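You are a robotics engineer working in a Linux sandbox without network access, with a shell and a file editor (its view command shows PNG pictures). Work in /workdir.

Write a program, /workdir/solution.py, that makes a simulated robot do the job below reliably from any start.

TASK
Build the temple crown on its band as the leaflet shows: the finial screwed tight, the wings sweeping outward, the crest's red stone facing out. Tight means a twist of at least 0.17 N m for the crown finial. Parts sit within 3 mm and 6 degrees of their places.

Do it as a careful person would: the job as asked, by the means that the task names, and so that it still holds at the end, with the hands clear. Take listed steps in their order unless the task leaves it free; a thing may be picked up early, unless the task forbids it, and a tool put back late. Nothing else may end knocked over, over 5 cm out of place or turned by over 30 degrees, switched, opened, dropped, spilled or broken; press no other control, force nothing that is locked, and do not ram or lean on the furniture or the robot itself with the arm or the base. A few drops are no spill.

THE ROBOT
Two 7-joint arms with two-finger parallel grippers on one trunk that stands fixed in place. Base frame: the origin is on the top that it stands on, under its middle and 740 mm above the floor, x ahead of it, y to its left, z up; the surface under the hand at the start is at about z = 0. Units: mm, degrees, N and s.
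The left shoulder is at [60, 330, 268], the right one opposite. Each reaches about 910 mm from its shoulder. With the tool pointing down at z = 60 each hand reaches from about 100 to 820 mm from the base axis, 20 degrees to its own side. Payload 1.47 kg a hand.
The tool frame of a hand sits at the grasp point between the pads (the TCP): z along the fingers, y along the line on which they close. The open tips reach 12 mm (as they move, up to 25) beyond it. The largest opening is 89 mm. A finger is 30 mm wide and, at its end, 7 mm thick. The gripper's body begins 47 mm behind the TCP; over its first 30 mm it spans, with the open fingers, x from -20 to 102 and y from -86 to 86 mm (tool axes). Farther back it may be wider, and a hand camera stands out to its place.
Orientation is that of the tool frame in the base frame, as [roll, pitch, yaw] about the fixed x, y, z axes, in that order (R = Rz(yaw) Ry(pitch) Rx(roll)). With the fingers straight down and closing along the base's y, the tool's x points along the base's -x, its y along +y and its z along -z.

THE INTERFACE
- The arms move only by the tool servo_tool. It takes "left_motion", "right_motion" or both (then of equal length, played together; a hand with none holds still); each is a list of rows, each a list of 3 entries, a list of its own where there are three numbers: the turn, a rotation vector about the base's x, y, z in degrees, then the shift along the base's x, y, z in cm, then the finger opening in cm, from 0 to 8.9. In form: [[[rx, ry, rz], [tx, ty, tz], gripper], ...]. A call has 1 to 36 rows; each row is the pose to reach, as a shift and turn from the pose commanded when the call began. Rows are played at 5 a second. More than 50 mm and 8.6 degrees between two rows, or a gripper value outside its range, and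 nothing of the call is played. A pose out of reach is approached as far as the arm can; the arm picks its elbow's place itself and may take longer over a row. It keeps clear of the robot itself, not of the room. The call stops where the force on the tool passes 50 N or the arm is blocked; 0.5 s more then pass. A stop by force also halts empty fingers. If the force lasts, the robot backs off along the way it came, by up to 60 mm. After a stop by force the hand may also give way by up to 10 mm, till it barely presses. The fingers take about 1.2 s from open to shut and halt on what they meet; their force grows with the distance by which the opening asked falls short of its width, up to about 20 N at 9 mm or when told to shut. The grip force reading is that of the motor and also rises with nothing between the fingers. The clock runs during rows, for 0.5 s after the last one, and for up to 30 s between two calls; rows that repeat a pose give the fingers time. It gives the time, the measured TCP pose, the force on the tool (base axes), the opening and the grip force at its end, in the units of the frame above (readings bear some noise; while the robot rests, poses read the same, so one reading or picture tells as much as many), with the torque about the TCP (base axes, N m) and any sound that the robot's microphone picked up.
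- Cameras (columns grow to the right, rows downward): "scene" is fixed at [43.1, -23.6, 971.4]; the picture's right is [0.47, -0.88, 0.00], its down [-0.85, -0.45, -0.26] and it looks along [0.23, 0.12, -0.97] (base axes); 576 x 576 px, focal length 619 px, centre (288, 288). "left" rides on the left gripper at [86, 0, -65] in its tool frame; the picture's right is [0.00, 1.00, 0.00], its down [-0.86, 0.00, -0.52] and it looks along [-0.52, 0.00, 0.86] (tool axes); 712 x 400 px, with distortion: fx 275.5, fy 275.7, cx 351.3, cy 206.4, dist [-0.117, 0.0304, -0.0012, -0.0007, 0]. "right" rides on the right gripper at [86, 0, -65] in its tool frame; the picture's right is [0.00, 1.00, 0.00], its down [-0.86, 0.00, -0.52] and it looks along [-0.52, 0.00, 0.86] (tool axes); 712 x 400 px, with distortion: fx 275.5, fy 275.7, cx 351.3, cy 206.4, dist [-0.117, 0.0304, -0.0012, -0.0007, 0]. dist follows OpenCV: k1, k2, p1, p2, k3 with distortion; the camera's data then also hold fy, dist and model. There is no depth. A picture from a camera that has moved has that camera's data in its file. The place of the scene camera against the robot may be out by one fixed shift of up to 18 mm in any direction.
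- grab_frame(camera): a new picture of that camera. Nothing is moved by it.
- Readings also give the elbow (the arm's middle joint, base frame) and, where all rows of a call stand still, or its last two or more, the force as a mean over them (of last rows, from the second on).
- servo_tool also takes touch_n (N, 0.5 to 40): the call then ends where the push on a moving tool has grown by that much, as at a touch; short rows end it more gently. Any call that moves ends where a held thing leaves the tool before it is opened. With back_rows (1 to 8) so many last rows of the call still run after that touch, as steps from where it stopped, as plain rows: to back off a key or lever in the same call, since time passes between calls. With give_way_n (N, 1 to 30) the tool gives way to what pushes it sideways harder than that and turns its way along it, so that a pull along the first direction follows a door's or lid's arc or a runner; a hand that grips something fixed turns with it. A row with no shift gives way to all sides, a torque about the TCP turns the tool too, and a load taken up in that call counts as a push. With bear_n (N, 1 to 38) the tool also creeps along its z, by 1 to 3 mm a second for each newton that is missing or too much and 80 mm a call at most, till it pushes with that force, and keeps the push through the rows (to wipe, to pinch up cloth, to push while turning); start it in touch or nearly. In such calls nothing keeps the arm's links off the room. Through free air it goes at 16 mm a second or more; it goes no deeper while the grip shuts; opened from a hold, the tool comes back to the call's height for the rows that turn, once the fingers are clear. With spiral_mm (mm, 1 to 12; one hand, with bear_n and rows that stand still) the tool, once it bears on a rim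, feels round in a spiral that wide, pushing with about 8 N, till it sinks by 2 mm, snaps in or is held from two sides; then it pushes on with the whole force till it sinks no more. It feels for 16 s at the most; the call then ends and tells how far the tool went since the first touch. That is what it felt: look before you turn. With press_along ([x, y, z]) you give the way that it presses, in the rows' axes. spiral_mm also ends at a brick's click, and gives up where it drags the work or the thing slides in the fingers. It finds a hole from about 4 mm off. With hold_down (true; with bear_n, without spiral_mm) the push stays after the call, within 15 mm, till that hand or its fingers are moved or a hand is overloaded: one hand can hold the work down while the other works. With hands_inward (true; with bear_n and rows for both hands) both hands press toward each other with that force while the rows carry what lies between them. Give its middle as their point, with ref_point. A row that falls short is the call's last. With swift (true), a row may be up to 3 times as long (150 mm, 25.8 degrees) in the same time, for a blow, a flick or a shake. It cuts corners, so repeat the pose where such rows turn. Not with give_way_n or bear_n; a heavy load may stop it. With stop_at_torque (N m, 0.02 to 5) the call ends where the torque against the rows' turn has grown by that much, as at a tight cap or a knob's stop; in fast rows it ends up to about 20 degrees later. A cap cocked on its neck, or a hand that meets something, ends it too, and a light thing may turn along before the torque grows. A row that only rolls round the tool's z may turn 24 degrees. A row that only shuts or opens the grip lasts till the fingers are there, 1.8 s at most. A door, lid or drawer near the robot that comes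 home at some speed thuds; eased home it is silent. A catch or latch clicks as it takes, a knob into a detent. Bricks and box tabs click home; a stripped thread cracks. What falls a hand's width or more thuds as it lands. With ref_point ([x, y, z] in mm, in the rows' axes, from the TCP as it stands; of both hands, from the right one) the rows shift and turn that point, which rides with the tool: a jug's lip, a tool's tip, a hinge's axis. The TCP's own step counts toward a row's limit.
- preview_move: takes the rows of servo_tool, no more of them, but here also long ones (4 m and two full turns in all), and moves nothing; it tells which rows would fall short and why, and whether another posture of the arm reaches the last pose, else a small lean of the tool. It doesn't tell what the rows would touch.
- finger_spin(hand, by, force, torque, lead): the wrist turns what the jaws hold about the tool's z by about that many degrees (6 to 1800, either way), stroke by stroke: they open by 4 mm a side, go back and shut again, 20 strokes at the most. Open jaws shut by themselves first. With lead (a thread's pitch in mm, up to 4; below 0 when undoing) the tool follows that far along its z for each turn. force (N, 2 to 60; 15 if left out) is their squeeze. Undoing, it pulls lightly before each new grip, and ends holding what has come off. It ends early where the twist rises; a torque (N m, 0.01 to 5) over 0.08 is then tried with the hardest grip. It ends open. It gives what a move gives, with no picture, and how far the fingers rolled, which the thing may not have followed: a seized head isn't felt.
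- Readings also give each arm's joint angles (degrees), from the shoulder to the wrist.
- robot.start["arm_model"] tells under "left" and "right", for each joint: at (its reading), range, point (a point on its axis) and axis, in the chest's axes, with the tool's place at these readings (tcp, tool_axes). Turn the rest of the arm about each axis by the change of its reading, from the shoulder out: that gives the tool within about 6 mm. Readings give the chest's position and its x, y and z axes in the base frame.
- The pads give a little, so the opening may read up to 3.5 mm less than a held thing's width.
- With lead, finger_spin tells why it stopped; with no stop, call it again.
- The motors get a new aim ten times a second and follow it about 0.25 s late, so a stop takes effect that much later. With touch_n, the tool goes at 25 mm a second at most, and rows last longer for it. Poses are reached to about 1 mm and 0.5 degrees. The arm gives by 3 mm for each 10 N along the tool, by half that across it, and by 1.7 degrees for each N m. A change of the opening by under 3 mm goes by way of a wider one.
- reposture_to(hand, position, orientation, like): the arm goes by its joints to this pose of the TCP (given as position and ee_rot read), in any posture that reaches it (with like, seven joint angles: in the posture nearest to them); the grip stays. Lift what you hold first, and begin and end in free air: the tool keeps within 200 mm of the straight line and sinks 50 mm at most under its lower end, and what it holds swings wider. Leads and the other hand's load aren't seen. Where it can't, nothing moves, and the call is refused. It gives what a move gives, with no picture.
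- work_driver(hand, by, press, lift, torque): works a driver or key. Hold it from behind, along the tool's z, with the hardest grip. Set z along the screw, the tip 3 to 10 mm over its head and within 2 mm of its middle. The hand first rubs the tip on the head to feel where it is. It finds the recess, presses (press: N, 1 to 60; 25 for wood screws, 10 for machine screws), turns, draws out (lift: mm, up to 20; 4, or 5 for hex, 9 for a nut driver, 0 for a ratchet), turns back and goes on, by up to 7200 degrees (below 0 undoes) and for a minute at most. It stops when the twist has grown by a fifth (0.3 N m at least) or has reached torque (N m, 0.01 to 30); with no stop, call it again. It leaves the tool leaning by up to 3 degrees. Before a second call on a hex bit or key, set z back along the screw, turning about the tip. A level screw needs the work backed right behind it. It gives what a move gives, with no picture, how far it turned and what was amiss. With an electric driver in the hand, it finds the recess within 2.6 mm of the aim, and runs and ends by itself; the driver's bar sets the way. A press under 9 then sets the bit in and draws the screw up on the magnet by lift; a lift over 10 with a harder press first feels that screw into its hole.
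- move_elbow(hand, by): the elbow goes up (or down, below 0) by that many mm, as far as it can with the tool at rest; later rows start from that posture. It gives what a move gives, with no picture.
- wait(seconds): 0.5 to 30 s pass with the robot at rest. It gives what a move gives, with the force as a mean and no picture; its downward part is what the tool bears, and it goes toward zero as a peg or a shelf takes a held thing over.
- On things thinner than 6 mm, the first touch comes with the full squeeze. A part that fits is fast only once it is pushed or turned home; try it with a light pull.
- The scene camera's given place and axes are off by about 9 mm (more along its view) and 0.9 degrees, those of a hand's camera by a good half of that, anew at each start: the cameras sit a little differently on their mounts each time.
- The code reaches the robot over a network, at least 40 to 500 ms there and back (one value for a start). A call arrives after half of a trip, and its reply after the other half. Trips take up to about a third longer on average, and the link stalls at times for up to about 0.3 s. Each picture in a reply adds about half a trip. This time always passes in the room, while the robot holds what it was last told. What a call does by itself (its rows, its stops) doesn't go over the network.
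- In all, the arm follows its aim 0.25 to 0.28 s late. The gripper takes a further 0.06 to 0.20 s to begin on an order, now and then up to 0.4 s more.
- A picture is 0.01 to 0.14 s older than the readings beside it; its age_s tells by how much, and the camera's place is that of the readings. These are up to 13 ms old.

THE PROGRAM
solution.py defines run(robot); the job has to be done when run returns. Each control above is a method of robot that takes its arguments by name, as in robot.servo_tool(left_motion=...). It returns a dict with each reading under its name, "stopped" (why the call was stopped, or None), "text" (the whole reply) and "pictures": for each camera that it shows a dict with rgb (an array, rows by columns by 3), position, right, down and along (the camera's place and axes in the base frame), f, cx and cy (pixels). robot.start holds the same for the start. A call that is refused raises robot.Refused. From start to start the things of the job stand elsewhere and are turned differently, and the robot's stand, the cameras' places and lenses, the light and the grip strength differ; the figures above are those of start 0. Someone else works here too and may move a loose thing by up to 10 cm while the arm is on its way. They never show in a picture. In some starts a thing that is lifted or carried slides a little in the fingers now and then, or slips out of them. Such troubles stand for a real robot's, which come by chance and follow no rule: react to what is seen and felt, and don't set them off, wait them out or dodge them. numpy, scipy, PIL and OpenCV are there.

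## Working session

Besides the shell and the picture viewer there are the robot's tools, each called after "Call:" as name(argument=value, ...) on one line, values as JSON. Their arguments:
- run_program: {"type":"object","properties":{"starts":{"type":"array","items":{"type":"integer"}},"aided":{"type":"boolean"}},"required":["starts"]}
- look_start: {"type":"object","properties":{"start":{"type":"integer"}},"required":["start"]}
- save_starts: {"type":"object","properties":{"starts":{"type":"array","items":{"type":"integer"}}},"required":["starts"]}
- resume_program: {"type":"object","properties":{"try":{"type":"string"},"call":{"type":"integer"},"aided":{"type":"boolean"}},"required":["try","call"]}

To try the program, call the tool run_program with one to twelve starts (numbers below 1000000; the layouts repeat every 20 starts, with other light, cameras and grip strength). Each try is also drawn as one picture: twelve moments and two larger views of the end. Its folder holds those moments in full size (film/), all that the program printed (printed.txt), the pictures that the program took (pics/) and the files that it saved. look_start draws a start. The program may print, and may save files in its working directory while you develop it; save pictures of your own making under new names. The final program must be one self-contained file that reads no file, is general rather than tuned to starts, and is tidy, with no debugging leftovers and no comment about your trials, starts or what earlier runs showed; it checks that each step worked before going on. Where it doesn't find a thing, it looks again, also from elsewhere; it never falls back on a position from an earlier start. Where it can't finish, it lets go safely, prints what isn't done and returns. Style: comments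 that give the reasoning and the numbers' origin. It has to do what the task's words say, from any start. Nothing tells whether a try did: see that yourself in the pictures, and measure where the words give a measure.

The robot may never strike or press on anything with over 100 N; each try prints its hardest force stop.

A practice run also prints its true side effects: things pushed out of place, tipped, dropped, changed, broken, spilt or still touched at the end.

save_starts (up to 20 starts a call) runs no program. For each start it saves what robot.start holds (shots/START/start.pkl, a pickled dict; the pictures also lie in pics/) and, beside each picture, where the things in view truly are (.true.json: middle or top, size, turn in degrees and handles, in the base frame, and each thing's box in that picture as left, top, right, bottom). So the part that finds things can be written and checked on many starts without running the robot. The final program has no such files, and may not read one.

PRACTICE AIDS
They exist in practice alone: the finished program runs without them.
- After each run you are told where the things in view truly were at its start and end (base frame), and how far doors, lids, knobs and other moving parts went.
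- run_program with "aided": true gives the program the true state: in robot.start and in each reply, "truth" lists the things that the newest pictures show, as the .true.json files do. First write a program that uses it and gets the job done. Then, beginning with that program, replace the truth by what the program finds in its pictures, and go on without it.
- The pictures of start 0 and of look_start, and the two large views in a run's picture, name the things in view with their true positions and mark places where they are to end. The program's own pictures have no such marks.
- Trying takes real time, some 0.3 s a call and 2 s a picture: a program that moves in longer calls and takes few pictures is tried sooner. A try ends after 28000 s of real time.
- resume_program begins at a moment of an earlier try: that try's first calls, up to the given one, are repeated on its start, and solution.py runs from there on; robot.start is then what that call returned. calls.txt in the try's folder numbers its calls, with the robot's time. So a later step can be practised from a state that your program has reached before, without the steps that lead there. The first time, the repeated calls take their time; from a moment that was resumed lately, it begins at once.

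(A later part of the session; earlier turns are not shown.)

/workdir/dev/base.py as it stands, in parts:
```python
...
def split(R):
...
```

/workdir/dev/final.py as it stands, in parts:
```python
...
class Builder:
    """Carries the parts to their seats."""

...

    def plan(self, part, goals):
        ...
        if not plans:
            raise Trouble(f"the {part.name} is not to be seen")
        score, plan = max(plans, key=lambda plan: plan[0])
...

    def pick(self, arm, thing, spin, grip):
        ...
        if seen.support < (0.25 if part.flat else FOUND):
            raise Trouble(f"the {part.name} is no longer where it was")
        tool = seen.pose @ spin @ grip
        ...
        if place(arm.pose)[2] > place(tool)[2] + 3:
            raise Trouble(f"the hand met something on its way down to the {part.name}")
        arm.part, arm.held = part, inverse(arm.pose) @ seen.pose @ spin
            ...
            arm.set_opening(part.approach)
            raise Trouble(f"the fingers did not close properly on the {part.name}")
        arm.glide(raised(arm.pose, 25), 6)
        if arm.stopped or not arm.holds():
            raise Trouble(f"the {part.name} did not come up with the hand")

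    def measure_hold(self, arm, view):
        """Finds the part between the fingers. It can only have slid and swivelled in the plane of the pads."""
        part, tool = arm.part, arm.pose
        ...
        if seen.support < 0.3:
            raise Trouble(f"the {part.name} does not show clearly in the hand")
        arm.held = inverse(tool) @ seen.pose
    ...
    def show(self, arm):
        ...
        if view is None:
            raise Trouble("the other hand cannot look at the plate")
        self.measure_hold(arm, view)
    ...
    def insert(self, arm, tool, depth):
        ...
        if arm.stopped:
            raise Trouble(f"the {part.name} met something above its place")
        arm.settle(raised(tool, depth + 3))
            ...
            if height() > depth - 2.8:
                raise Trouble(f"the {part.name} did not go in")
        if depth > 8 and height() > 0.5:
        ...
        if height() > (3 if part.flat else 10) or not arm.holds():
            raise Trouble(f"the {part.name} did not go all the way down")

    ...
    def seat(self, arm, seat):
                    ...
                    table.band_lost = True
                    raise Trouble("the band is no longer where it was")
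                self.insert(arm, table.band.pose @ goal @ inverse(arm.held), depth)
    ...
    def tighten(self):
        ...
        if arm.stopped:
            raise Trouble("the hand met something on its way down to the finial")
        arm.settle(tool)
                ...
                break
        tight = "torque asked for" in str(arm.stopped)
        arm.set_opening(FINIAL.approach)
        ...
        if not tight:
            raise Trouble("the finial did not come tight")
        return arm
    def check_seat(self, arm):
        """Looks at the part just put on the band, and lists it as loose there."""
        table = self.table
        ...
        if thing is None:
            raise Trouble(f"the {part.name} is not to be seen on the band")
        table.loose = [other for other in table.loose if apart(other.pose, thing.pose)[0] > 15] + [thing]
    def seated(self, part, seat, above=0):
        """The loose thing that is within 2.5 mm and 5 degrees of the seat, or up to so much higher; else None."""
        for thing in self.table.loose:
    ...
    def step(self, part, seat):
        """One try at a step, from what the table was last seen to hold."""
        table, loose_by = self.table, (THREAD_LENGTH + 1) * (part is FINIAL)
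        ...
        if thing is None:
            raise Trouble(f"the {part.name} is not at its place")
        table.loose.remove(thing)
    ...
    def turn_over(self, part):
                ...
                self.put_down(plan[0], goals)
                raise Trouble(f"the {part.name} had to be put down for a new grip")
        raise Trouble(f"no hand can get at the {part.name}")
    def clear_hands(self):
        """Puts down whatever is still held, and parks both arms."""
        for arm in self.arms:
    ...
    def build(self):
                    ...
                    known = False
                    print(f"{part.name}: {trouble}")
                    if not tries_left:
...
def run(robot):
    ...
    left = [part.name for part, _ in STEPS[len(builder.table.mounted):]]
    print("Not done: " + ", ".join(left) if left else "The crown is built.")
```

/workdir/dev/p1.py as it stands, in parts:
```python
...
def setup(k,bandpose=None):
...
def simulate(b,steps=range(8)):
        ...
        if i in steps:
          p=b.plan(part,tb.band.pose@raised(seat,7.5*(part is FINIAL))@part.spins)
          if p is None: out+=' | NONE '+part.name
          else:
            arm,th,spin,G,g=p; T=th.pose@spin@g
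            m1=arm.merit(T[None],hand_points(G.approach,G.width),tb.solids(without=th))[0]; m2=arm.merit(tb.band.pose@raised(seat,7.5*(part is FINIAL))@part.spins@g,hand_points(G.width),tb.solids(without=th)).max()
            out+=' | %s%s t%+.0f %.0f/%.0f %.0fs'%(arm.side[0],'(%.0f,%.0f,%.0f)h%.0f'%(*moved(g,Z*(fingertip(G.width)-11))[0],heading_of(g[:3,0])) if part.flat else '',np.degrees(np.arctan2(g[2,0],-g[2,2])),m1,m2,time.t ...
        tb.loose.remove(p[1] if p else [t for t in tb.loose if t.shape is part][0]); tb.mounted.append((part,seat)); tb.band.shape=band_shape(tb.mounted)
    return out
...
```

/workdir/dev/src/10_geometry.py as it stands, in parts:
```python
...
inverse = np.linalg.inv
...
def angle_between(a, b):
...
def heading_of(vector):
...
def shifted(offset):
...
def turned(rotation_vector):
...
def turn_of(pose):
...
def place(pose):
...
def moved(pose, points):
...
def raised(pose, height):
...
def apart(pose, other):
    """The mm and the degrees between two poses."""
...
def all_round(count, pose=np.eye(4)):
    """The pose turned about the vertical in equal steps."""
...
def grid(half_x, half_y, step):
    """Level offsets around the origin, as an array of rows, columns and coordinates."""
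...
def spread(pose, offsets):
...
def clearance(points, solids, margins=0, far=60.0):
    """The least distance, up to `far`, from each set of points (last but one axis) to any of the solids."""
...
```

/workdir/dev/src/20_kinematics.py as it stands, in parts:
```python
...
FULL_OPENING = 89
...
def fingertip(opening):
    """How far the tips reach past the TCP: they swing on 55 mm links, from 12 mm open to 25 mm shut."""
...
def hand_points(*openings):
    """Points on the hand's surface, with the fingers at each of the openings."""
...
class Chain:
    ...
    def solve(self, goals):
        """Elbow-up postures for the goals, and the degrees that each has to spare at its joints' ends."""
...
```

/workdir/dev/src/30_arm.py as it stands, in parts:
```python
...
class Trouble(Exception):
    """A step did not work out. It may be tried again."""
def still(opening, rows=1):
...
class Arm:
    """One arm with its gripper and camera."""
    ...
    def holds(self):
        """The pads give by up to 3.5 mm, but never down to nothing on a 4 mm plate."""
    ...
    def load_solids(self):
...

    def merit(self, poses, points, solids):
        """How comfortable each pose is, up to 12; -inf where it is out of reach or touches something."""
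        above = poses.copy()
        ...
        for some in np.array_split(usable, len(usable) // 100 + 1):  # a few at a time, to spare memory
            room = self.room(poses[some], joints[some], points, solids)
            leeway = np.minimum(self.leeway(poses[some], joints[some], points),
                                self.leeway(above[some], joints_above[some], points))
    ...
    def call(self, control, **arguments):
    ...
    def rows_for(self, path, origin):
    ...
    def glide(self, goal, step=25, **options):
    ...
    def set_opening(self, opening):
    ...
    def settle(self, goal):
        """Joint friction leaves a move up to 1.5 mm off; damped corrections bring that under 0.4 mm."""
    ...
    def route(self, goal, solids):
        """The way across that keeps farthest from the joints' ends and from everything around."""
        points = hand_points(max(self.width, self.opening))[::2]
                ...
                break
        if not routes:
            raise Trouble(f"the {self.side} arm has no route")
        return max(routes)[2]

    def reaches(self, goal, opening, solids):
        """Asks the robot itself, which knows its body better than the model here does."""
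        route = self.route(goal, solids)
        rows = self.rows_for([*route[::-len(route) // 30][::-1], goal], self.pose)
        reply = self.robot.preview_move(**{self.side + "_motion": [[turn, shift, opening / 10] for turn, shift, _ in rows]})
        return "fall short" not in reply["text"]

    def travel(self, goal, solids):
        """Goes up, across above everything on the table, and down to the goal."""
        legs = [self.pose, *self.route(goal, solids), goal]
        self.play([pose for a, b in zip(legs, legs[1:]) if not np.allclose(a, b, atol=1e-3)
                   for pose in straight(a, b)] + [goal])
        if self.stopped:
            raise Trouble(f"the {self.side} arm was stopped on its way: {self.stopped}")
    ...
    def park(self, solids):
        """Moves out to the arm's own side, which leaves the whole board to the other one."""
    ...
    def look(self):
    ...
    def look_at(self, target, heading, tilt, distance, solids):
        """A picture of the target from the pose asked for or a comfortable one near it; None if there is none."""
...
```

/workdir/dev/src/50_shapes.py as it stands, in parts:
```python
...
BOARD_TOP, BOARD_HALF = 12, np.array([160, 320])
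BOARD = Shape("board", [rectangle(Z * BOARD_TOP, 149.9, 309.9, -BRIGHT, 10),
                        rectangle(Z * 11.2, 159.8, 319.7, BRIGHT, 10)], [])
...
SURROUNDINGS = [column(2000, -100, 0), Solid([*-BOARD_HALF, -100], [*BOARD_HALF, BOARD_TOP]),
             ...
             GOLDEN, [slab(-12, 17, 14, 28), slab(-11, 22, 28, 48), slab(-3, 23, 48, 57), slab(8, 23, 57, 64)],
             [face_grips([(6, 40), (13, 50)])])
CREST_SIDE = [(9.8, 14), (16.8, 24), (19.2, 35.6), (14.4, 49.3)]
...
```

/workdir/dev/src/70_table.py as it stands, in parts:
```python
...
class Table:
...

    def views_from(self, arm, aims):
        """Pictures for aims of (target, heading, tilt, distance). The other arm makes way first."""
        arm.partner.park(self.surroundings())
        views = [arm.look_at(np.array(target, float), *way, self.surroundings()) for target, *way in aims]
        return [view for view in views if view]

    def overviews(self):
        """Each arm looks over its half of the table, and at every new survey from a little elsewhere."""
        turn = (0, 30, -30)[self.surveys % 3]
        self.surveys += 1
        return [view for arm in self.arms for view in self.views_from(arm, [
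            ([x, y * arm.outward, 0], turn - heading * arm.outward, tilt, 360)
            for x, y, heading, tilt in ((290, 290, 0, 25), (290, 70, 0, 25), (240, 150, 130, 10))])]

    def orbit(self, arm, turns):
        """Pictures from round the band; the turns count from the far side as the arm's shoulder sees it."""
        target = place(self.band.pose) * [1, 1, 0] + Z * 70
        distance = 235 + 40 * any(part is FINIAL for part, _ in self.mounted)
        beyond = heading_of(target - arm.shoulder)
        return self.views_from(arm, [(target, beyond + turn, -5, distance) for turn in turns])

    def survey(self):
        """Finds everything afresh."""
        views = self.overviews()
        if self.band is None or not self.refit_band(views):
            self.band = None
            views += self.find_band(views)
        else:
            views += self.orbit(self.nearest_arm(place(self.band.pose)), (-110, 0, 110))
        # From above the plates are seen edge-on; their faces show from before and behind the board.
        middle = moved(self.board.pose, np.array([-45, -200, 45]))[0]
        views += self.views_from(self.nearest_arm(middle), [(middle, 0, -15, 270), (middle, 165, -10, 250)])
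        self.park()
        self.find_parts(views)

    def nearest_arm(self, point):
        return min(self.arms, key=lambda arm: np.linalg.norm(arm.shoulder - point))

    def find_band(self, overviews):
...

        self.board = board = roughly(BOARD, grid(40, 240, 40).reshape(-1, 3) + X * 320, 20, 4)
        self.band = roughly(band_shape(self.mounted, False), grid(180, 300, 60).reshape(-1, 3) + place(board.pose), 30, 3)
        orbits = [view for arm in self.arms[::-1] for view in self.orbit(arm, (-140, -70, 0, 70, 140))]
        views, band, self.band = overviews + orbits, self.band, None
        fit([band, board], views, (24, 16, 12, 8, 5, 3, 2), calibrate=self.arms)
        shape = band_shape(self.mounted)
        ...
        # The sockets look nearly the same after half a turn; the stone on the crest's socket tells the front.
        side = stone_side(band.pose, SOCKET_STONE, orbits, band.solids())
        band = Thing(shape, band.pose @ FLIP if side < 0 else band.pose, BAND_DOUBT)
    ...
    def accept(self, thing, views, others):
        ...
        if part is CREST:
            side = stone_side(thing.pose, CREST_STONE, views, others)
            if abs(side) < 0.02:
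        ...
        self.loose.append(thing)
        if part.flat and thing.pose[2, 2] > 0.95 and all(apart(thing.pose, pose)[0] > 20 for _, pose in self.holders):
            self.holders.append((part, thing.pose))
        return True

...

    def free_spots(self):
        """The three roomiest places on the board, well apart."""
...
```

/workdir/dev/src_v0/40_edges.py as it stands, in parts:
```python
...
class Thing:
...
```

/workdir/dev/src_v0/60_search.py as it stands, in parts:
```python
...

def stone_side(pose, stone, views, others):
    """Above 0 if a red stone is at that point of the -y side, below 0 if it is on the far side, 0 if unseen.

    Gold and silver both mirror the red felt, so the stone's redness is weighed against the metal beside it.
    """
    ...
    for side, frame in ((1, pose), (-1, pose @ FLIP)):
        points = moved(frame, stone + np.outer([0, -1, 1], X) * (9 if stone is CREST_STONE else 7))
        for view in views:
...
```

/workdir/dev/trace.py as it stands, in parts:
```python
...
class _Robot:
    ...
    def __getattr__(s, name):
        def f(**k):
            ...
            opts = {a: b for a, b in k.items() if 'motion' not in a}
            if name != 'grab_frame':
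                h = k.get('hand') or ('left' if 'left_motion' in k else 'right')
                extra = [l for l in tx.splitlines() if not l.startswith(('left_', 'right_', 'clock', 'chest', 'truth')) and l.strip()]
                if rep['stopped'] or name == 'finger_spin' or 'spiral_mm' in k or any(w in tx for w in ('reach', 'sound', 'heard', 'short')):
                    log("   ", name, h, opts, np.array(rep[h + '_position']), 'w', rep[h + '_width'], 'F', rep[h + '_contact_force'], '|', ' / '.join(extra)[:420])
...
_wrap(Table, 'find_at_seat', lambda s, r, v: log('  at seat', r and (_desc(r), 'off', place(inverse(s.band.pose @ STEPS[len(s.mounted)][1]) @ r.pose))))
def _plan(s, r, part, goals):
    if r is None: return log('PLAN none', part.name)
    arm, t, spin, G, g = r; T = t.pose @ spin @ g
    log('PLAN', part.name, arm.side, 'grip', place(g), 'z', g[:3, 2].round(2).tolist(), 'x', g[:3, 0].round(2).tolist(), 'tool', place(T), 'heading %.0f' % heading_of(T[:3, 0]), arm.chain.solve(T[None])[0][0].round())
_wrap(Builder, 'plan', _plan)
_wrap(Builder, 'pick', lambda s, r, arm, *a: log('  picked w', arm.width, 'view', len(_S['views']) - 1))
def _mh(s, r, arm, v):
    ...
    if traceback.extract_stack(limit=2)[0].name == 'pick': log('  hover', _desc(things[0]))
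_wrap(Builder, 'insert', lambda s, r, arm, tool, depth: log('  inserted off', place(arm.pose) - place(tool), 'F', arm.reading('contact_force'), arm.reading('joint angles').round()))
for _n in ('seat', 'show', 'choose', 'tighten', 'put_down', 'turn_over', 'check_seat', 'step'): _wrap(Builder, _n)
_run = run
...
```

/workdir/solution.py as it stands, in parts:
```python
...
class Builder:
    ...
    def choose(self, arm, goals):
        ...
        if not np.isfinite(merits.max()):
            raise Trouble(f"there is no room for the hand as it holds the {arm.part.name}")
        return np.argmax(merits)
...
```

```bash
cd /workdir; python3 - <<'E'
p='dev/src/30_arm.py'; s=open(p).read()
s=s.replace('''    def merit(self, poses, points, solids):
        """How comfortable each pose is, up to 12; -inf where it is out of reach or touches something."""''','''    def merit(self, poses, points, solids, slack=0):
        """How comfortable each pose is, up to 12; -inf where it is out of reach or, by over `slack`, out of room."""''')
s=s.replace("room = self.room(poses[some], joints[some], points, solids)\n","room = self.room(poses[some], joints[some], points, solids) + slack\n")
s=s.replace('''        if not routes:
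            raise Trouble(f"the {self.side} arm has no route")
        return max(routes)[2]
''','''        return list(max(routes)[2]) if routes else []
''')
s=s.replace('''        """The way across that keeps farthest from the joints' ends and from everything around."""''','''        """The way across that keeps farthest from the joints' ends and from everything around; empty if none."""''')
s=s.replace('''        rows = self.rows_for([*route[::-len(route) // 30][::-1], goal], self.pose)
        reply = self.robot.preview_move(**{self.side + "_motion": [[turn, shift, opening / 10] for turn, shift, _ in rows]})
        return "fall short" not in reply["text"]
''','''        if not route:
            return False
        path = route[::-len(route) // 30][::-1] + [goal]  # thinned out to the 36 rows of one call
        rows = [[turn, shift, opening / 10] for turn, shift, _ in self.rows_for(path, self.pose)]
        return "fall short" not in self.robot.preview_move(**{self.side + "_motion": rows})["text"]
''')
s=s.replace('''        legs = [self.pose, *self.route(goal, solids), goal]
''','''        legs = [self.pose, *self.route(goal, solids), goal]
        if len(legs) == 2:
            raise Trouble(f"the {self.side} arm has no route")
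''')
open(p,'w').write(s)

p='dev/src/50_shapes.py'; s=open(p).read()
s=s.replace("face_grips([(6, 40), (13, 50)])","face_grips([(6, 40), (12, 48), (13, 54)])")
open(p,'w').write(s)

p='dev/src/60_search.py'; s=open(p).read()
s=s.replace("def stone_side(pose, stone, views, others):","def stone_side(pose, stone, beside, views, others):").replace("np.outer([0, -1, 1], X) * (9 if stone is CREST_STONE else 7)","np.outer([0, -beside, beside], X)").replace("against the metal beside it.","against the metal `beside` mm away.")
open(p,'w').write(s)

p='dev/src/70_table.py'; s=open(p).read()
a=s.index('    def views_from('); b=s.index('    def nearest_arm(')
s=s[:a]+'''    def views_from(self, arm, aims):
        """Pictures for aims of (target, heading, tilt, distance). The other arm makes way first."""
        if arm.part:
            return []  # the part would be in the way
        arm.partner.park(self.surroundings())
        views = [arm.look_at(np.array(target, float), *way, self.surroundings()) for target, *way in aims]
        return [view for view in views if view]

    def overviews(self):
        """Each arm looks over its half of the table, and at every new survey from a little elsewhere."""
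        turn = (0, 30, -30)[self.surveys % 3]
        self.surveys += 1
        return [view for arm in self.arms for view in self.views_from(arm, [
            ([x, y * arm.outward, 0], turn - heading * arm.outward, tilt, 360)
            for x, y, heading, tilt in ((290, 290, 0, 25), (290, 70, 0, 25), (240, 150, 130, 10))])]

    def orbit(self, arm, band, turns=(-110, 0, 110)):
        """Pictures from round the band; the turns count from the far side as the arm's shoulder sees it."""
        target = place(band.pose) + Z * 70
        distance = 235 + 40 * (len(self.mounted) > 2)  # the finial makes the crown taller
        beyond = heading_of(target - arm.shoulder)
        return self.views_from(arm, [(target, beyond + turn, -5, distance) for turn in turns])

    def survey(self):
        """Finds everything afresh."""
        views = self.overviews()
        if self.band and self.refit_band(views):
            views += self.orbit(self.nearest_arm(place(self.band.pose)), self.band)
        else:
            views += self.find_band(views)
        # From above the plates are seen edge-on; their faces show from before and behind the board.
        middle = moved(self.board.pose, np.array([-45, -200, 45]))[0]
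        views += self.views_from(self.nearest_arm(middle), [(middle, 0, -15, 270), (middle, 165, -10, 250)])
        self.park()
        self.find_parts(views)

'''+s[b:]
s=s.replace('''        self.board = board = roughly(BOARD, grid(40, 240, 40).reshape(-1, 3) + X * 320, 20, 4)
        self.band = roughly(band_shape(self.mounted, False), grid(180, 300, 60).reshape(-1, 3) + place(board.pose), 30, 3)
        orbits = [view for arm in self.arms[::-1] for view in self.orbit(arm, (-140, -70, 0, 70, 140))]
        views, band, self.band = overviews + orbits, self.band, None
''','''        self.board = board = self.board or roughly(BOARD, grid(40, 240, 40).reshape(-1, 3) + X * 320, 20, 4)
        band = roughly(band_shape(self.mounted, False), grid(180, 300, 60).reshape(-1, 3) + place(board.pose), 30, 3)
        orbits = [view for arm in self.arms[::-1] for view in self.orbit(arm, band, (-140, -70, 0, 70, 140))]
        views = overviews + orbits
''')
s=s.replace("stone_side(band.pose, SOCKET_STONE, orbits","stone_side(band.pose, SOCKET_STONE, 7, orbits").replace("stone_side(thing.pose, CREST_STONE, views","stone_side(thing.pose, CREST_STONE, 9, views")
s=s.replace('''        if part.flat and thing.pose[2, 2] > 0.95 and all(apart(thing.pose, pose)[0] > 20 for _, pose in self.holders):
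            self.holders.append((part, thing.pose))
''','''        standing = part.flat and thing.pose[2, 2] > 0.95 and thing.pose[2, 3] < BOARD_TOP + 8
        if standing and all(apart(thing.pose, pose)[0] > 20 for _, pose in self.holders):
            self.holders.append((part, shifted(place(thing.pose)) @ turned(Z * heading_of(thing.pose[:3, 0]))))
''')
a=s.index('    def free_spots(')
s=s[:a]+'''    def rests(self, part):
        """Poses in which the part could be left: in a free holder, or at the two roomiest places on the board."""
        if part.flat:
            return np.array([pose @ turn for kind, pose in self.holders for turn in (np.eye(4), FLIP)
                             if (kind is FAN) == (part is FAN)  # the fan's tab is wider than the others
                             and all(apart(pose, thing.pose)[0] > 20 for thing in self.loose)]).reshape(-1, 4, 4)
        spots = moved(self.board.pose, grid(80, 200, 20).reshape(-1, 3) + Z * (BOARD_TOP + 15))
        room = clearance(spots[:, None], self.solids()[len(SURROUNDINGS):], far=120.0)
        first = spots[np.argmax(room)]
        second = spots[np.argmax(room * (np.linalg.norm(spots - first, axis=1) > 80))]
        return np.vstack([self.rested(part, posture, np.array([first, second]))
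                          for posture in [*all_round(6), *all_round(6, turned(Y * 90))]])
'''
open(p,'w').write(s)
E
cat > dev/src/80_job.py <<'E'

# --------------------------------------------------------------------------- the job

TRIES = 6  # for each step
TIGHT = 0.25  # N m: the 0.17 asked for, and a margin for the wrist sensor's noise of about 0.05

Plan = collections.namedtuple("Plan", "score arm thing spin grips grip goal")


class Builder:
    """Carries the parts to their seats."""

    def __init__(self, robot):
        self.arms = left, right = Arm(robot, "left"), Arm(robot, "right")
        left.partner, right.partner = right, left
        self.table = Table((right, left))

    def options(self, things, goals):
        """Plans that pick up one of the things and bring it to one of the goals with one grip, the best first."""
        part, plans = things[0].shape, []
        for arm, thing, grips in itertools.product(self.arms, things, part.grips):
            solids = self.table.solids(without=thing)
            picks = thing.pose @ part.spins[None] @ grips.poses[:, None]
            # The hand comes straight down, so the fingers must point downward and be level with each other.
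            usable = (picks[..., 2, 2] < -0.45) & (np.abs(picks[..., 2, 1]) < 0.25)
            at_pick = np.full(usable.shape, -np.inf)
            at_pick[usable] = arm.merit(picks[usable], hand_points(grips.approach, grips.width), solids)
            places = goals[None] @ grips.poses[:, None]
            usable = np.isfinite(at_pick.max(axis=1))[:, None] & (places[..., 2, 2] < 0.1)
            at_goal = np.full(usable.shape, -np.inf)
            at_goal[usable] = arm.merit(places[usable], hand_points(grips.width), solids)
            scores = at_pick.max(axis=1) + at_goal.max(axis=1) - grips.costs
            plans += [Plan(scores[k], arm, thing, part.spins[np.argmax(at_pick[k])], grips, grips.poses[k],
                           goals[np.argmax(at_goal[k])]) for k in np.flatnonzero(np.isfinite(scores))]
        return sorted(plans, key=lambda plan: -plan.score)

    def plan(self, things, goals):
        """The best of the options that the robot confirms it can reach; None if there is none."""
        around = self.table.surroundings()
        for plan in self.options(things, goals)[:20]:
            if (plan.arm.reaches(plan.thing.pose @ plan.spin @ plan.grip, plan.grips.approach, around)
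                    and plan.arm.reaches(plan.goal @ plan.grip, plan.grips.width, around)):
                return plan
        return None

    def pick(self, plan):
        _, arm, thing, spin, grips, grip, _ = plan
        part, table = thing.shape, self.table
        top = moved(thing.pose, part.points)[:, 2].max()
        tool = thing.pose @ spin @ grip
        lift = top + 20 - moved(tool, hand_points(grips.width))[:, 2].min()
        arm.travel(raised(tool, lift), table.surroundings())
        # It may have been moved since it was last seen.
        seen = Thing(part, thing.pose, (2, 2, 0.5, 1, 1, 2 * part.flat))
        fit([seen], [arm.look()], (4, 3, 2, 1.5), others=table.band.solids()[:2])
        if seen.support < (0.25 if part.flat else FOUND):
            raise Trouble(f"the {part.name} is no longer where it was")
        tool = seen.pose @ spin @ grip
        arm.set_opening(grips.approach)
        arm.settle(raised(tool, lift))
        arm.glide(raised(tool, 4), 10, touch_n=6)
        if not arm.stopped:
            arm.settle(raised(tool, 2))
            arm.glide(tool, touch_n=6)
        if place(arm.pose)[2] > place(tool)[2] + 3:
            raise Trouble(f"the hand met something on its way down to the {part.name}")
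        arm.part, arm.grips, arm.held = part, grips, inverse(arm.pose) @ seen.pose @ spin
        arm.held[1, 3] = inverse(grip)[1, 3]  # the fingers centre it
        arm.set_opening(0)
        table.loose.remove(thing)
        if not arm.holds():
            self.release(arm)
            raise Trouble(f"the fingers did not close properly on the {part.name}")
        arm.glide(raised(arm.pose, 25), 6)
        if arm.stopped or not arm.holds():
            raise Trouble(f"the {part.name} did not come up with the hand")

    def measure_hold(self, arm, view):
        """Finds the part between the fingers. It can only have slid and swivelled in the plane of the pads."""
        part, tool = arm.part, arm.pose
        pads = tool @ shifted(Z * (fingertip(arm.grips.width) - 10))
        slides = grid(10, 10, 2)[..., [0, 2, 1]] @ tool[:3, :3].T
        guesses = [(spread(nudged(tool @ arm.held, pads, np.r_[0, 0, 0, Y * swivel]), slides), [view])
                   for swivel in range(-24, 25, 6)]
        seen = search(part, guesses, (3, 0.5, 3, 1, 5, 1), self.table.band.solids(), axes=pads)
        if seen.support < 0.3:
            raise Trouble(f"the {part.name} does not show clearly in the hand")
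        arm.held = inverse(tool) @ seen.pose

    def choose(self, arm, goals):
        """Which of the goals the hand can best bring its part to, as it really holds it."""
        tools, width = goals @ inverse(arm.held), arm.grips.width
        # A light touch of the fingers does no harm, since the part goes down by feel.
        merits = arm.merit(tools, hand_points(width), self.table.solids(), slack=2.5)
        for best in np.argsort(-merits)[:6]:
            if np.isfinite(merits[best]) and arm.reaches(tools[best], width, self.table.surroundings()):
                return best
        raise Trouble(f"there is no room for the hand as it holds the {arm.part.name}")

    def show(self, arm):
        """A hand's own camera sees a plate held by its faces only edge-on, so the other hand's camera looks."""
        around = self.table.surroundings()
        poses = np.array([shifted([330, y * arm.outward, 230]) @ turned(Z * yaw)
                          for y in (60, 0, 120) for yaw in (0, 180, 25, -25, 155, 205)])
        merits = arm.merit(poses @ inverse(arm.held), hand_points(PLATE), around) - np.arange(len(poses)) / 10
        arm.travel(poses[np.argmax(merits)] @ inverse(arm.held), around)
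        pose = arm.pose @ arm.held
        face = pose[:3, 1] * np.sign(pose[1, 1]) * arm.partner.outward
        view = arm.partner.look_at(moved(pose, Z * 25)[0], heading_of(face), -45, 200, around)
        if view is None:
            raise Trouble("the other hand cannot look at the plate")
        self.measure_hold(arm, view)
        arm.partner.park(around)

    def bring(self, arm, goals, height):
        """Brings the held part to a height above the best of the goals. Returns its number and a picture."""
        by_faces = arm.grips.width == PLATE
        if by_faces:
            self.show(arm)
        best = self.choose(arm, goals)
        arm.travel(raised(goals[best] @ inverse(arm.held), height), self.table.surroundings())
        view = arm.look()
        if not by_faces:
            self.measure_hold(arm, view)
            self.choose(arm, goals[best][None])
        return best, view

    def insert(self, arm, goal, depth):
        """Lowers the part to its goal by touch. For the last `depth` mm it runs in a slot or on the rod."""
        part, tool = arm.part, goal @ inverse(arm.held)

        def height():
            return place(arm.pose)[2] - place(tool)[2]

        arm.glide(raised(tool, depth + 4), 10, touch_n=5)
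        if arm.stopped:
            raise Trouble(f"the {part.name} met something above its place")
        arm.settle(raised(tool, depth + 3))
        arm.glide(raised(tool, max(depth - 8, -2)), 2, touch_n=4)
        if depth and height() > depth - 2.2 and arm.holds():
            arm.rows(still(0, 2), bear_n=8, spiral_mm=3, press_along=[0, 0, -1])
            if height() > depth - 2.8:
                raise Trouble(f"the {part.name} did not go in")
        if depth > 8 and height() > 0.5:
            arm.glide(raised(arm.pose, -height() - 3), 5, touch_n=8)
        # A tier that the fingers keep just off its seat slides down the rod by itself.
        if height() > (3 if part.flat else 10) or not arm.holds():
            raise Trouble(f"the {part.name} did not go all the way down")

    def release(self, arm):
        arm.part = None
        arm.set_opening(arm.grips.release)
        arm.glide(raised(arm.pose, 30), 10, touch_n=8)

    def seat(self, arm, seats):
        """Puts the held part on the band, in one of the equivalent seats."""
        table = self.table
        depth = (SOCKET_TOP if arm.part.flat else ROD_TOP) - seats[0, 2, 3]
        for tries_left in (2, 1, 0):
            try:
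                best, view = self.bring(arm, table.band.pose @ seats, depth + 25)
                if not table.refit_band([view], arm.load_solids()):
                    table.find_band(table.overviews())
                    table.park()
                    raise Trouble("the band was no longer where it had been")
                self.insert(arm, table.band.pose @ seats[best], depth)
                return self.release(arm)
            except Trouble:
                if not tries_left or not arm.holds():
                    raise

    def put_down(self, arm, rests):
        depth = HOLDER.high[2] * arm.part.flat
        best, _ = self.bring(arm, rests, depth + 25)
        self.insert(arm, rests[best], depth)
        self.release(arm)

    def tighten(self, finial):
        """Screws the finial down from straight above, with the fingers centred on the rod. Returns the arm."""
        table, grips = self.table, FINIAL.grips[0]
        tools = raised(table.band.pose, place(finial.pose)[2]) @ all_round(24, grips.poses[0])
        points, solids = hand_points(grips.approach), table.solids(without=finial)
        table.park()
        # The wrist needs room to roll both ways.
        merits = [arm.merit(tools, points, solids) - np.abs(arm.chain.solve(tools)[0][:, 6]) / 30 for arm in self.arms]
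        which, best = np.unravel_index(np.argmax(merits), np.shape(merits))
        arm, tool = self.arms[which], tools[best]
        arm.travel(raised(tool, 60), table.surroundings())
        if not table.refit_band([arm.look()], finial.solids()):
            raise Trouble("the band is no longer where it was")
        tool[:2, 3] = place(table.band.pose)[:2]
        arm.set_opening(grips.approach)
        arm.glide(raised(tool, 3), 10, touch_n=5)
        if arm.stopped:
            raise Trouble("the hand met something on its way down to the finial")
        arm.settle(tool)
        for _ in range(6):  # one call gives 20 strokes, which is about a third of the thread
            arm.call("finger_spin", hand=arm.side, by=1800, force=15, torque=TIGHT, lead=THREAD_PITCH)
            if arm.stopped:
                break
        tight = "torque asked for" in str(arm.stopped)
        arm.set_opening(grips.approach)
        arm.glide(raised(arm.pose, 45), 10, touch_n=8)
        if not tight:
            raise Trouble("the finial did not come tight")
        return arm

    def check_seat(self, arm):
        """Looks at the part just put on the band, and lists it as loose there."""
        table = self.table
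        part, _ = STEPS[len(table.mounted)]
        views = table.orbit(arm, table.band)
        thing = table.find_at_seat(views) if table.refit_band(views) else None
        if thing is None:
            raise Trouble(f"the {part.name} is not to be seen on the band")
        table.loose = [other for other in table.loose if apart(other.pose, thing.pose)[0] > 15] + [thing]

    def seated(self, part, seat, above=0):
        """The loose thing that is within 2.5 mm and 5 degrees of the seat, or up to so much higher; else None."""
        for thing in self.table.loose:
            offset = inverse(self.table.band.pose @ seat) @ thing.pose
            distance = np.linalg.norm(place(offset) - Z * np.clip(offset[2, 3], 0, above))
            angle = np.linalg.norm(turn_of(offset)) if part.flat else angle_between(offset[:3, 2], Z)
            if thing.shape is part and distance < 2.5 and angle < 5:
                return thing
        return None

    def step(self, part, seat):
        """One try at a step, from what the table was last seen to hold."""
        table, thread = self.table, THREAD_LENGTH * (part is FINIAL)
        if not self.seated(part, seat, 1.2 * thread):
            things = [thing for thing in table.loose if thing.shape is part]
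            if not things:
                raise Trouble(f"the {part.name} is not to be seen")
            table.park()
            seats = raised(seat, thread) @ part.spins
            plan = self.plan(things, table.band.pose @ seats)
            if plan is None:
                self.detour(things, table.band.pose @ seats)
                raise Trouble(f"the {part.name} had to be put down for a new grip")
            self.pick(plan)
            self.seat(plan.arm, seats)
            self.check_seat(plan.arm)
        if thread and (finial := self.seated(part, seat, 1.2 * thread)):
            self.check_seat(self.tighten(finial))
        thing = self.seated(part, seat)
        if thing is None:
            raise Trouble(f"the {part.name} is not at its place")
        table.loose.remove(thing)
        table.mounted.append((part, seat))
        table.band.shape = band_shape(table.mounted)

    def detour(self, things, goals):
        """No one grip takes the part from where it is to its seat, so it goes to a rest from where one does."""
        part = things[0].shape
        rests = np.array([rest for rest in self.table.rests(part) if self.options([Thing(part, rest)], goals)])
        plan = self.plan(things, rests) if len(rests) else None
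        if plan is None:
            raise Trouble(f"no hand can get the {part.name} to its place")
        self.pick(plan)
        self.put_down(plan.arm, rests)

    def clear_hands(self):
        """Puts down whatever is still held, and parks both arms."""
        for arm in self.arms:
            if arm.holds():
                self.put_down(arm, self.table.rests(arm.part))
            arm.part = None
        for arm in self.arms:
            arm.park(self.table.surroundings())
            arm.set_opening(FULL_OPENING)

    def build(self):
        known = False
        for part, seat in STEPS:
            for tries_left in range(TRIES - 1, -1, -1):
                try:
                    if not known:
                        self.clear_hands()
                        self.table.survey()
                    self.step(part, seat)
                    known = True
                    break
                except Trouble as trouble:
                    known = False
                    print(f"{part.name}: {trouble}")
                    if not tries_left:
                        return


def run(robot):
    builder = Builder(robot)
    builder.build()
    builder.clear_hands()
    left = [part.name for part, _ in STEPS[len(builder.table.mounted):]]
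    print("Not done: " + ", ".join(left) if left else "The crown is built.")
E
sed -i '1s/^/import collections\n/' dev/src/10_geometry.py
python3 - <<'E'
p='/workdir/dev/trace.py'; s=open(p).read()
s=s.replace('''def _plan(s, r, part, goals):
    if r is None: return log('PLAN none', part.name)
    arm, t, spin, G, g = r; T = t.pose @ spin @ g''','''def _plan(s, r, things, goals):
    part = things[0].shape
    if r is None: return log('PLAN none', part.name)
    sc, arm, t, spin, G, g, _ = r; T = t.pose @ spin @ g''').replace("arm.side, 'grip', place(g)","arm.side, '%.1f w%.0f' % (sc, G.width), 'grip', place(g)")
s=s.replace("lambda s, r, arm, *a: log('  picked w', arm.width,","lambda s, r, p: log('  picked w', p.arm.width,")
s=s.replace("lambda s, r, arm, tool, depth: log('  inserted off', place(arm.pose) - place(tool),","lambda s, r, arm, goal, depth: log('  inserted off', place(arm.pose @ arm.held) - place(goal),")
s=s.replace("'turn_over'","'detour', 'bring'")
s=s.replace("            if name != 'grab_frame':\n","            if name == 'preview_move':\n                if 'short' in tx: log('    preview', tx[:200])\n            elif name != 'grab_frame':\n")
open(p,'w').write(s)
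p='/workdir/dev/p1.py'; s=open(p).read()
s=s.replace("p=b.plan(part,tb.band.pose@raised(seat,7.5*(part is FINIAL))@part.spins)","p=(b.options([t for t in tb.loose if t.shape is part],tb.band.pose@raised(seat,7.5*(part is FINIAL))@part.spins)+[None])[0]").replace("arm,th,spin,G,g=p;","_,arm,th,spin,G,g,_=p;").replace("p[1] if p else","p.thing if p else")
open(p,'w').write(s)
E
dev/build.sh; python3 - <<'E'
exec(open('/workdir/dev/p1.py').read().split("if __name__")[0])
print(simulate(setup(11)))
E
```

```text
1487 solution.py
 | l t+40 11/11 2s | r t-15 10/11 2s | r t+0 11/10 2s | l t-30 11/12 1s | r(-0,0,54)h90 t-20 12/12 2s | r(6,0,55)h180 t+0 10/7 4s | r(12,0,49)h0 t-30 10/12 2s | NONE crest
```

Call:
run_program(starts=[7,12], aided=true)

```text
start 7: the program ran to its end; ended at 1042 s after 458 calls; force stops 0; side effects: none; picture: runs/015_start7/film.png
truly, at the start (base frame, mm): bedded crown band middle [260.0, -50.0, 85.0], turned -90.0 degrees; large crown tier middle [445.0, -58.0, 28.0], turned 45.0 degrees; medium crown tier middle [137.0, 101.0, 14.0], turned 62.0 degrees; small crown tier middle [352.0, 63.0, 24.0], turned 156.0 degrees; round crown fan middle [355.0, -250.0, 60.0], turned -90.0 degrees; leaf crest middle [195.0, -250.0, 48.0], turned -90.0 degrees; crown wing middle [275.0, -205.0, 46.0], turned -90.0 degrees; crown wing middle [275.0, -305.0, 46.0], turned -90.0 degrees; crown finial middle [163.0, 236.0, 33.0], turned -48.0 degrees; crown leaflet middle [604.0, 3.0, 133.0], turned -89.0 degrees; red work board middle [320.0, -50.0, 13.0], turned -90.0 degrees; yellow polishing cloth middle [541.0, 341.0, 20.0]; washing basket middle [385.0, 394.0, 30.0], turned -90.0 degrees; blue work t-shirt middle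 [299.0, 391.0, 50.0]; folded blue t-shirt middle [346.0, -536.0, 29.0], turned -89.0 degrees; folded blue t-shirt middle [359.0, -534.0, 9.0], turned -91.0 degrees
truly, at the end (base frame, mm): bedded crown band middle [260.0, -50.0, 85.0], turned -90.0 degrees; large crown tier middle [261.0, -50.0, 82.0], turned -16.0 degrees; medium crown tier middle [260.0, -49.0, 111.0], turned -28.0 degrees; small crown tier middle [259.0, -50.0, 136.0], turned -9.0 degrees; round crown fan middle [355.0, -250.0, 60.0], turned -90.0 degrees; leaf crest middle [195.0, -250.0, 48.0], turned -90.0 degrees; crown wing middle [275.0, -205.0, 46.0], turned -90.0 degrees; crown wing middle [275.0, -305.0, 46.0], turned -90.0 degrees; crown finial middle [271.0, -167.0, 22.0], turned 74.0 degrees; stamped ingot middle [355.0, 870.0, 8.0], turned -80.0 degrees; wooden cloth tray middle [355.0, 595.0, 10.0], turned 0.0 degrees; folded blue t-shirt middle [346.0, -536.0, 29.0], turned -89.0 degrees; folded blue t-shirt middle [359.0, -534.0, 9.0], turned -91.0 degrees; round gilt casket middle [435.0, 940.0, 10.0], turned -90.0 degrees
truly, parts that move: red gift box inner wall turns from 90 (shut) to 0 (open) degrees: -0 at the start, -0 to -0 on the way, -0 at the end; red gift box wall top turns from 90 (shut) to 0 (open) degrees: -0 at the start, -0 to -0 on the way, -0 at the end
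finial: the finial is not to be seen on the band
finial: no hand can get the finial to its place
finial: no hand can get the finial to its place
finial: no hand can get the finial to its place
finial: no hand can get the finial to its place
finial: no hand can get the finial to its place
Not done: finial, fan, wing, wing, crest

start 12: the program ran to its end; ended at 1653 s after 686 calls; force stops 0; side effects: none; picture: runs/015_start12/film.png
truly, at the start (base frame, mm): bedded crown band middle [222.0, -73.0, 85.0], turned 104.0 degrees; large crown tier middle [415.0, 93.0, 28.0], turned 179.0 degrees; medium crown tier middle [389.0, 230.0, 26.0], turned 116.0 degrees; small crown tier middle [412.0, -42.0, 24.0], turned -118.0 degrees; round crown fan middle [355.0, -250.0, 60.0], turned -90.0 degrees; leaf crest middle [195.0, -250.0, 48.0], turned -90.0 degrees; crown wing middle [275.0, -205.0, 46.0], turned -90.0 degrees; crown wing middle [275.0, -305.0, 46.0], turned -90.0 degrees; crown finial middle [427.0, 155.0, 33.0], turned -88.0 degrees; crown leaflet middle [609.0, -100.0, 133.0], turned -91.0 degrees; red work board middle [320.0, -50.0, 13.0], turned -90.0 degrees; yellow polishing cloth middle [541.0, 341.0, 20.0]; washing basket middle [385.0, 394.0, 30.0], turned -90.0 degrees; blue work t-shirt middle [299.0, 390.0, 50.0]; pink polishing cloth middle [539.0, 444.0, 27.0]
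truly, at the end (base frame, mm): bedded crown band middle [222.0, -73.0, 85.0], turned 104.0 degrees; large crown tier middle [222.0, -74.0, 82.0], turned 12.0 degrees; medium crown tier middle [222.0, -74.0, 111.0], turned -129.0 degrees; small crown tier middle [222.0, -74.0, 136.0], turned 120.0 degrees; round crown fan middle [355.0, -250.0, 60.0], turned -90.0 degrees; leaf crest middle [195.0, -250.0, 48.0], turned -90.0 degrees; crown wing middle [275.0, -205.0, 46.0], turned -90.0 degrees; crown wing middle [275.0, -305.0, 46.0], turned -90.0 degrees; crown finial middle [358.0, 190.0, 33.0], turned -106.0 degrees; stamped ingot middle [355.0, 870.0, 8.0], turned -80.0 degrees; wooden cloth tray middle [355.0, 595.0, 10.0], turned 0.0 degrees; folded blue t-shirt middle [345.0, -536.0, 29.0], turned -90.0 degrees; folded blue t-shirt middle [359.0, -534.0, 9.0], turned -91.0 degrees; round gilt casket middle [435.0, 940.0, 10.0], turned -90.0 degrees; red gift box inner wall middle [375.0, 1032.0, 2.0], turned to -0.0 degrees (shut 90.0, open 0.0); red gift box wall top middle [375.0, 1059.0, 2.0], turned to -0.0 degrees (shut 90.0, open 0.0)
truly, parts that move: red gift box inner wall turns from 90 (shut) to 0 (open) degrees: -0 at the start, -0 to -0 on the way, -0 at the end; red gift box wall top turns from 90 (shut) to 0 (open) degrees: -0 at the start, -0 to -0 on the way, -0 at the end
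large tier: the band does not show clearly
large tier: the band does not show clearly
small tier: the small tier is no longer where it was
finial: the finial is no longer where it was
finial: the finial is no longer where it was
finial: the finial is no longer where it was
finial: the finial is no longer where it was
finial: the finial is no longer where it was
finial: the finial is no longer where it was
Not done: finial, fan, wing, wing, crest
```

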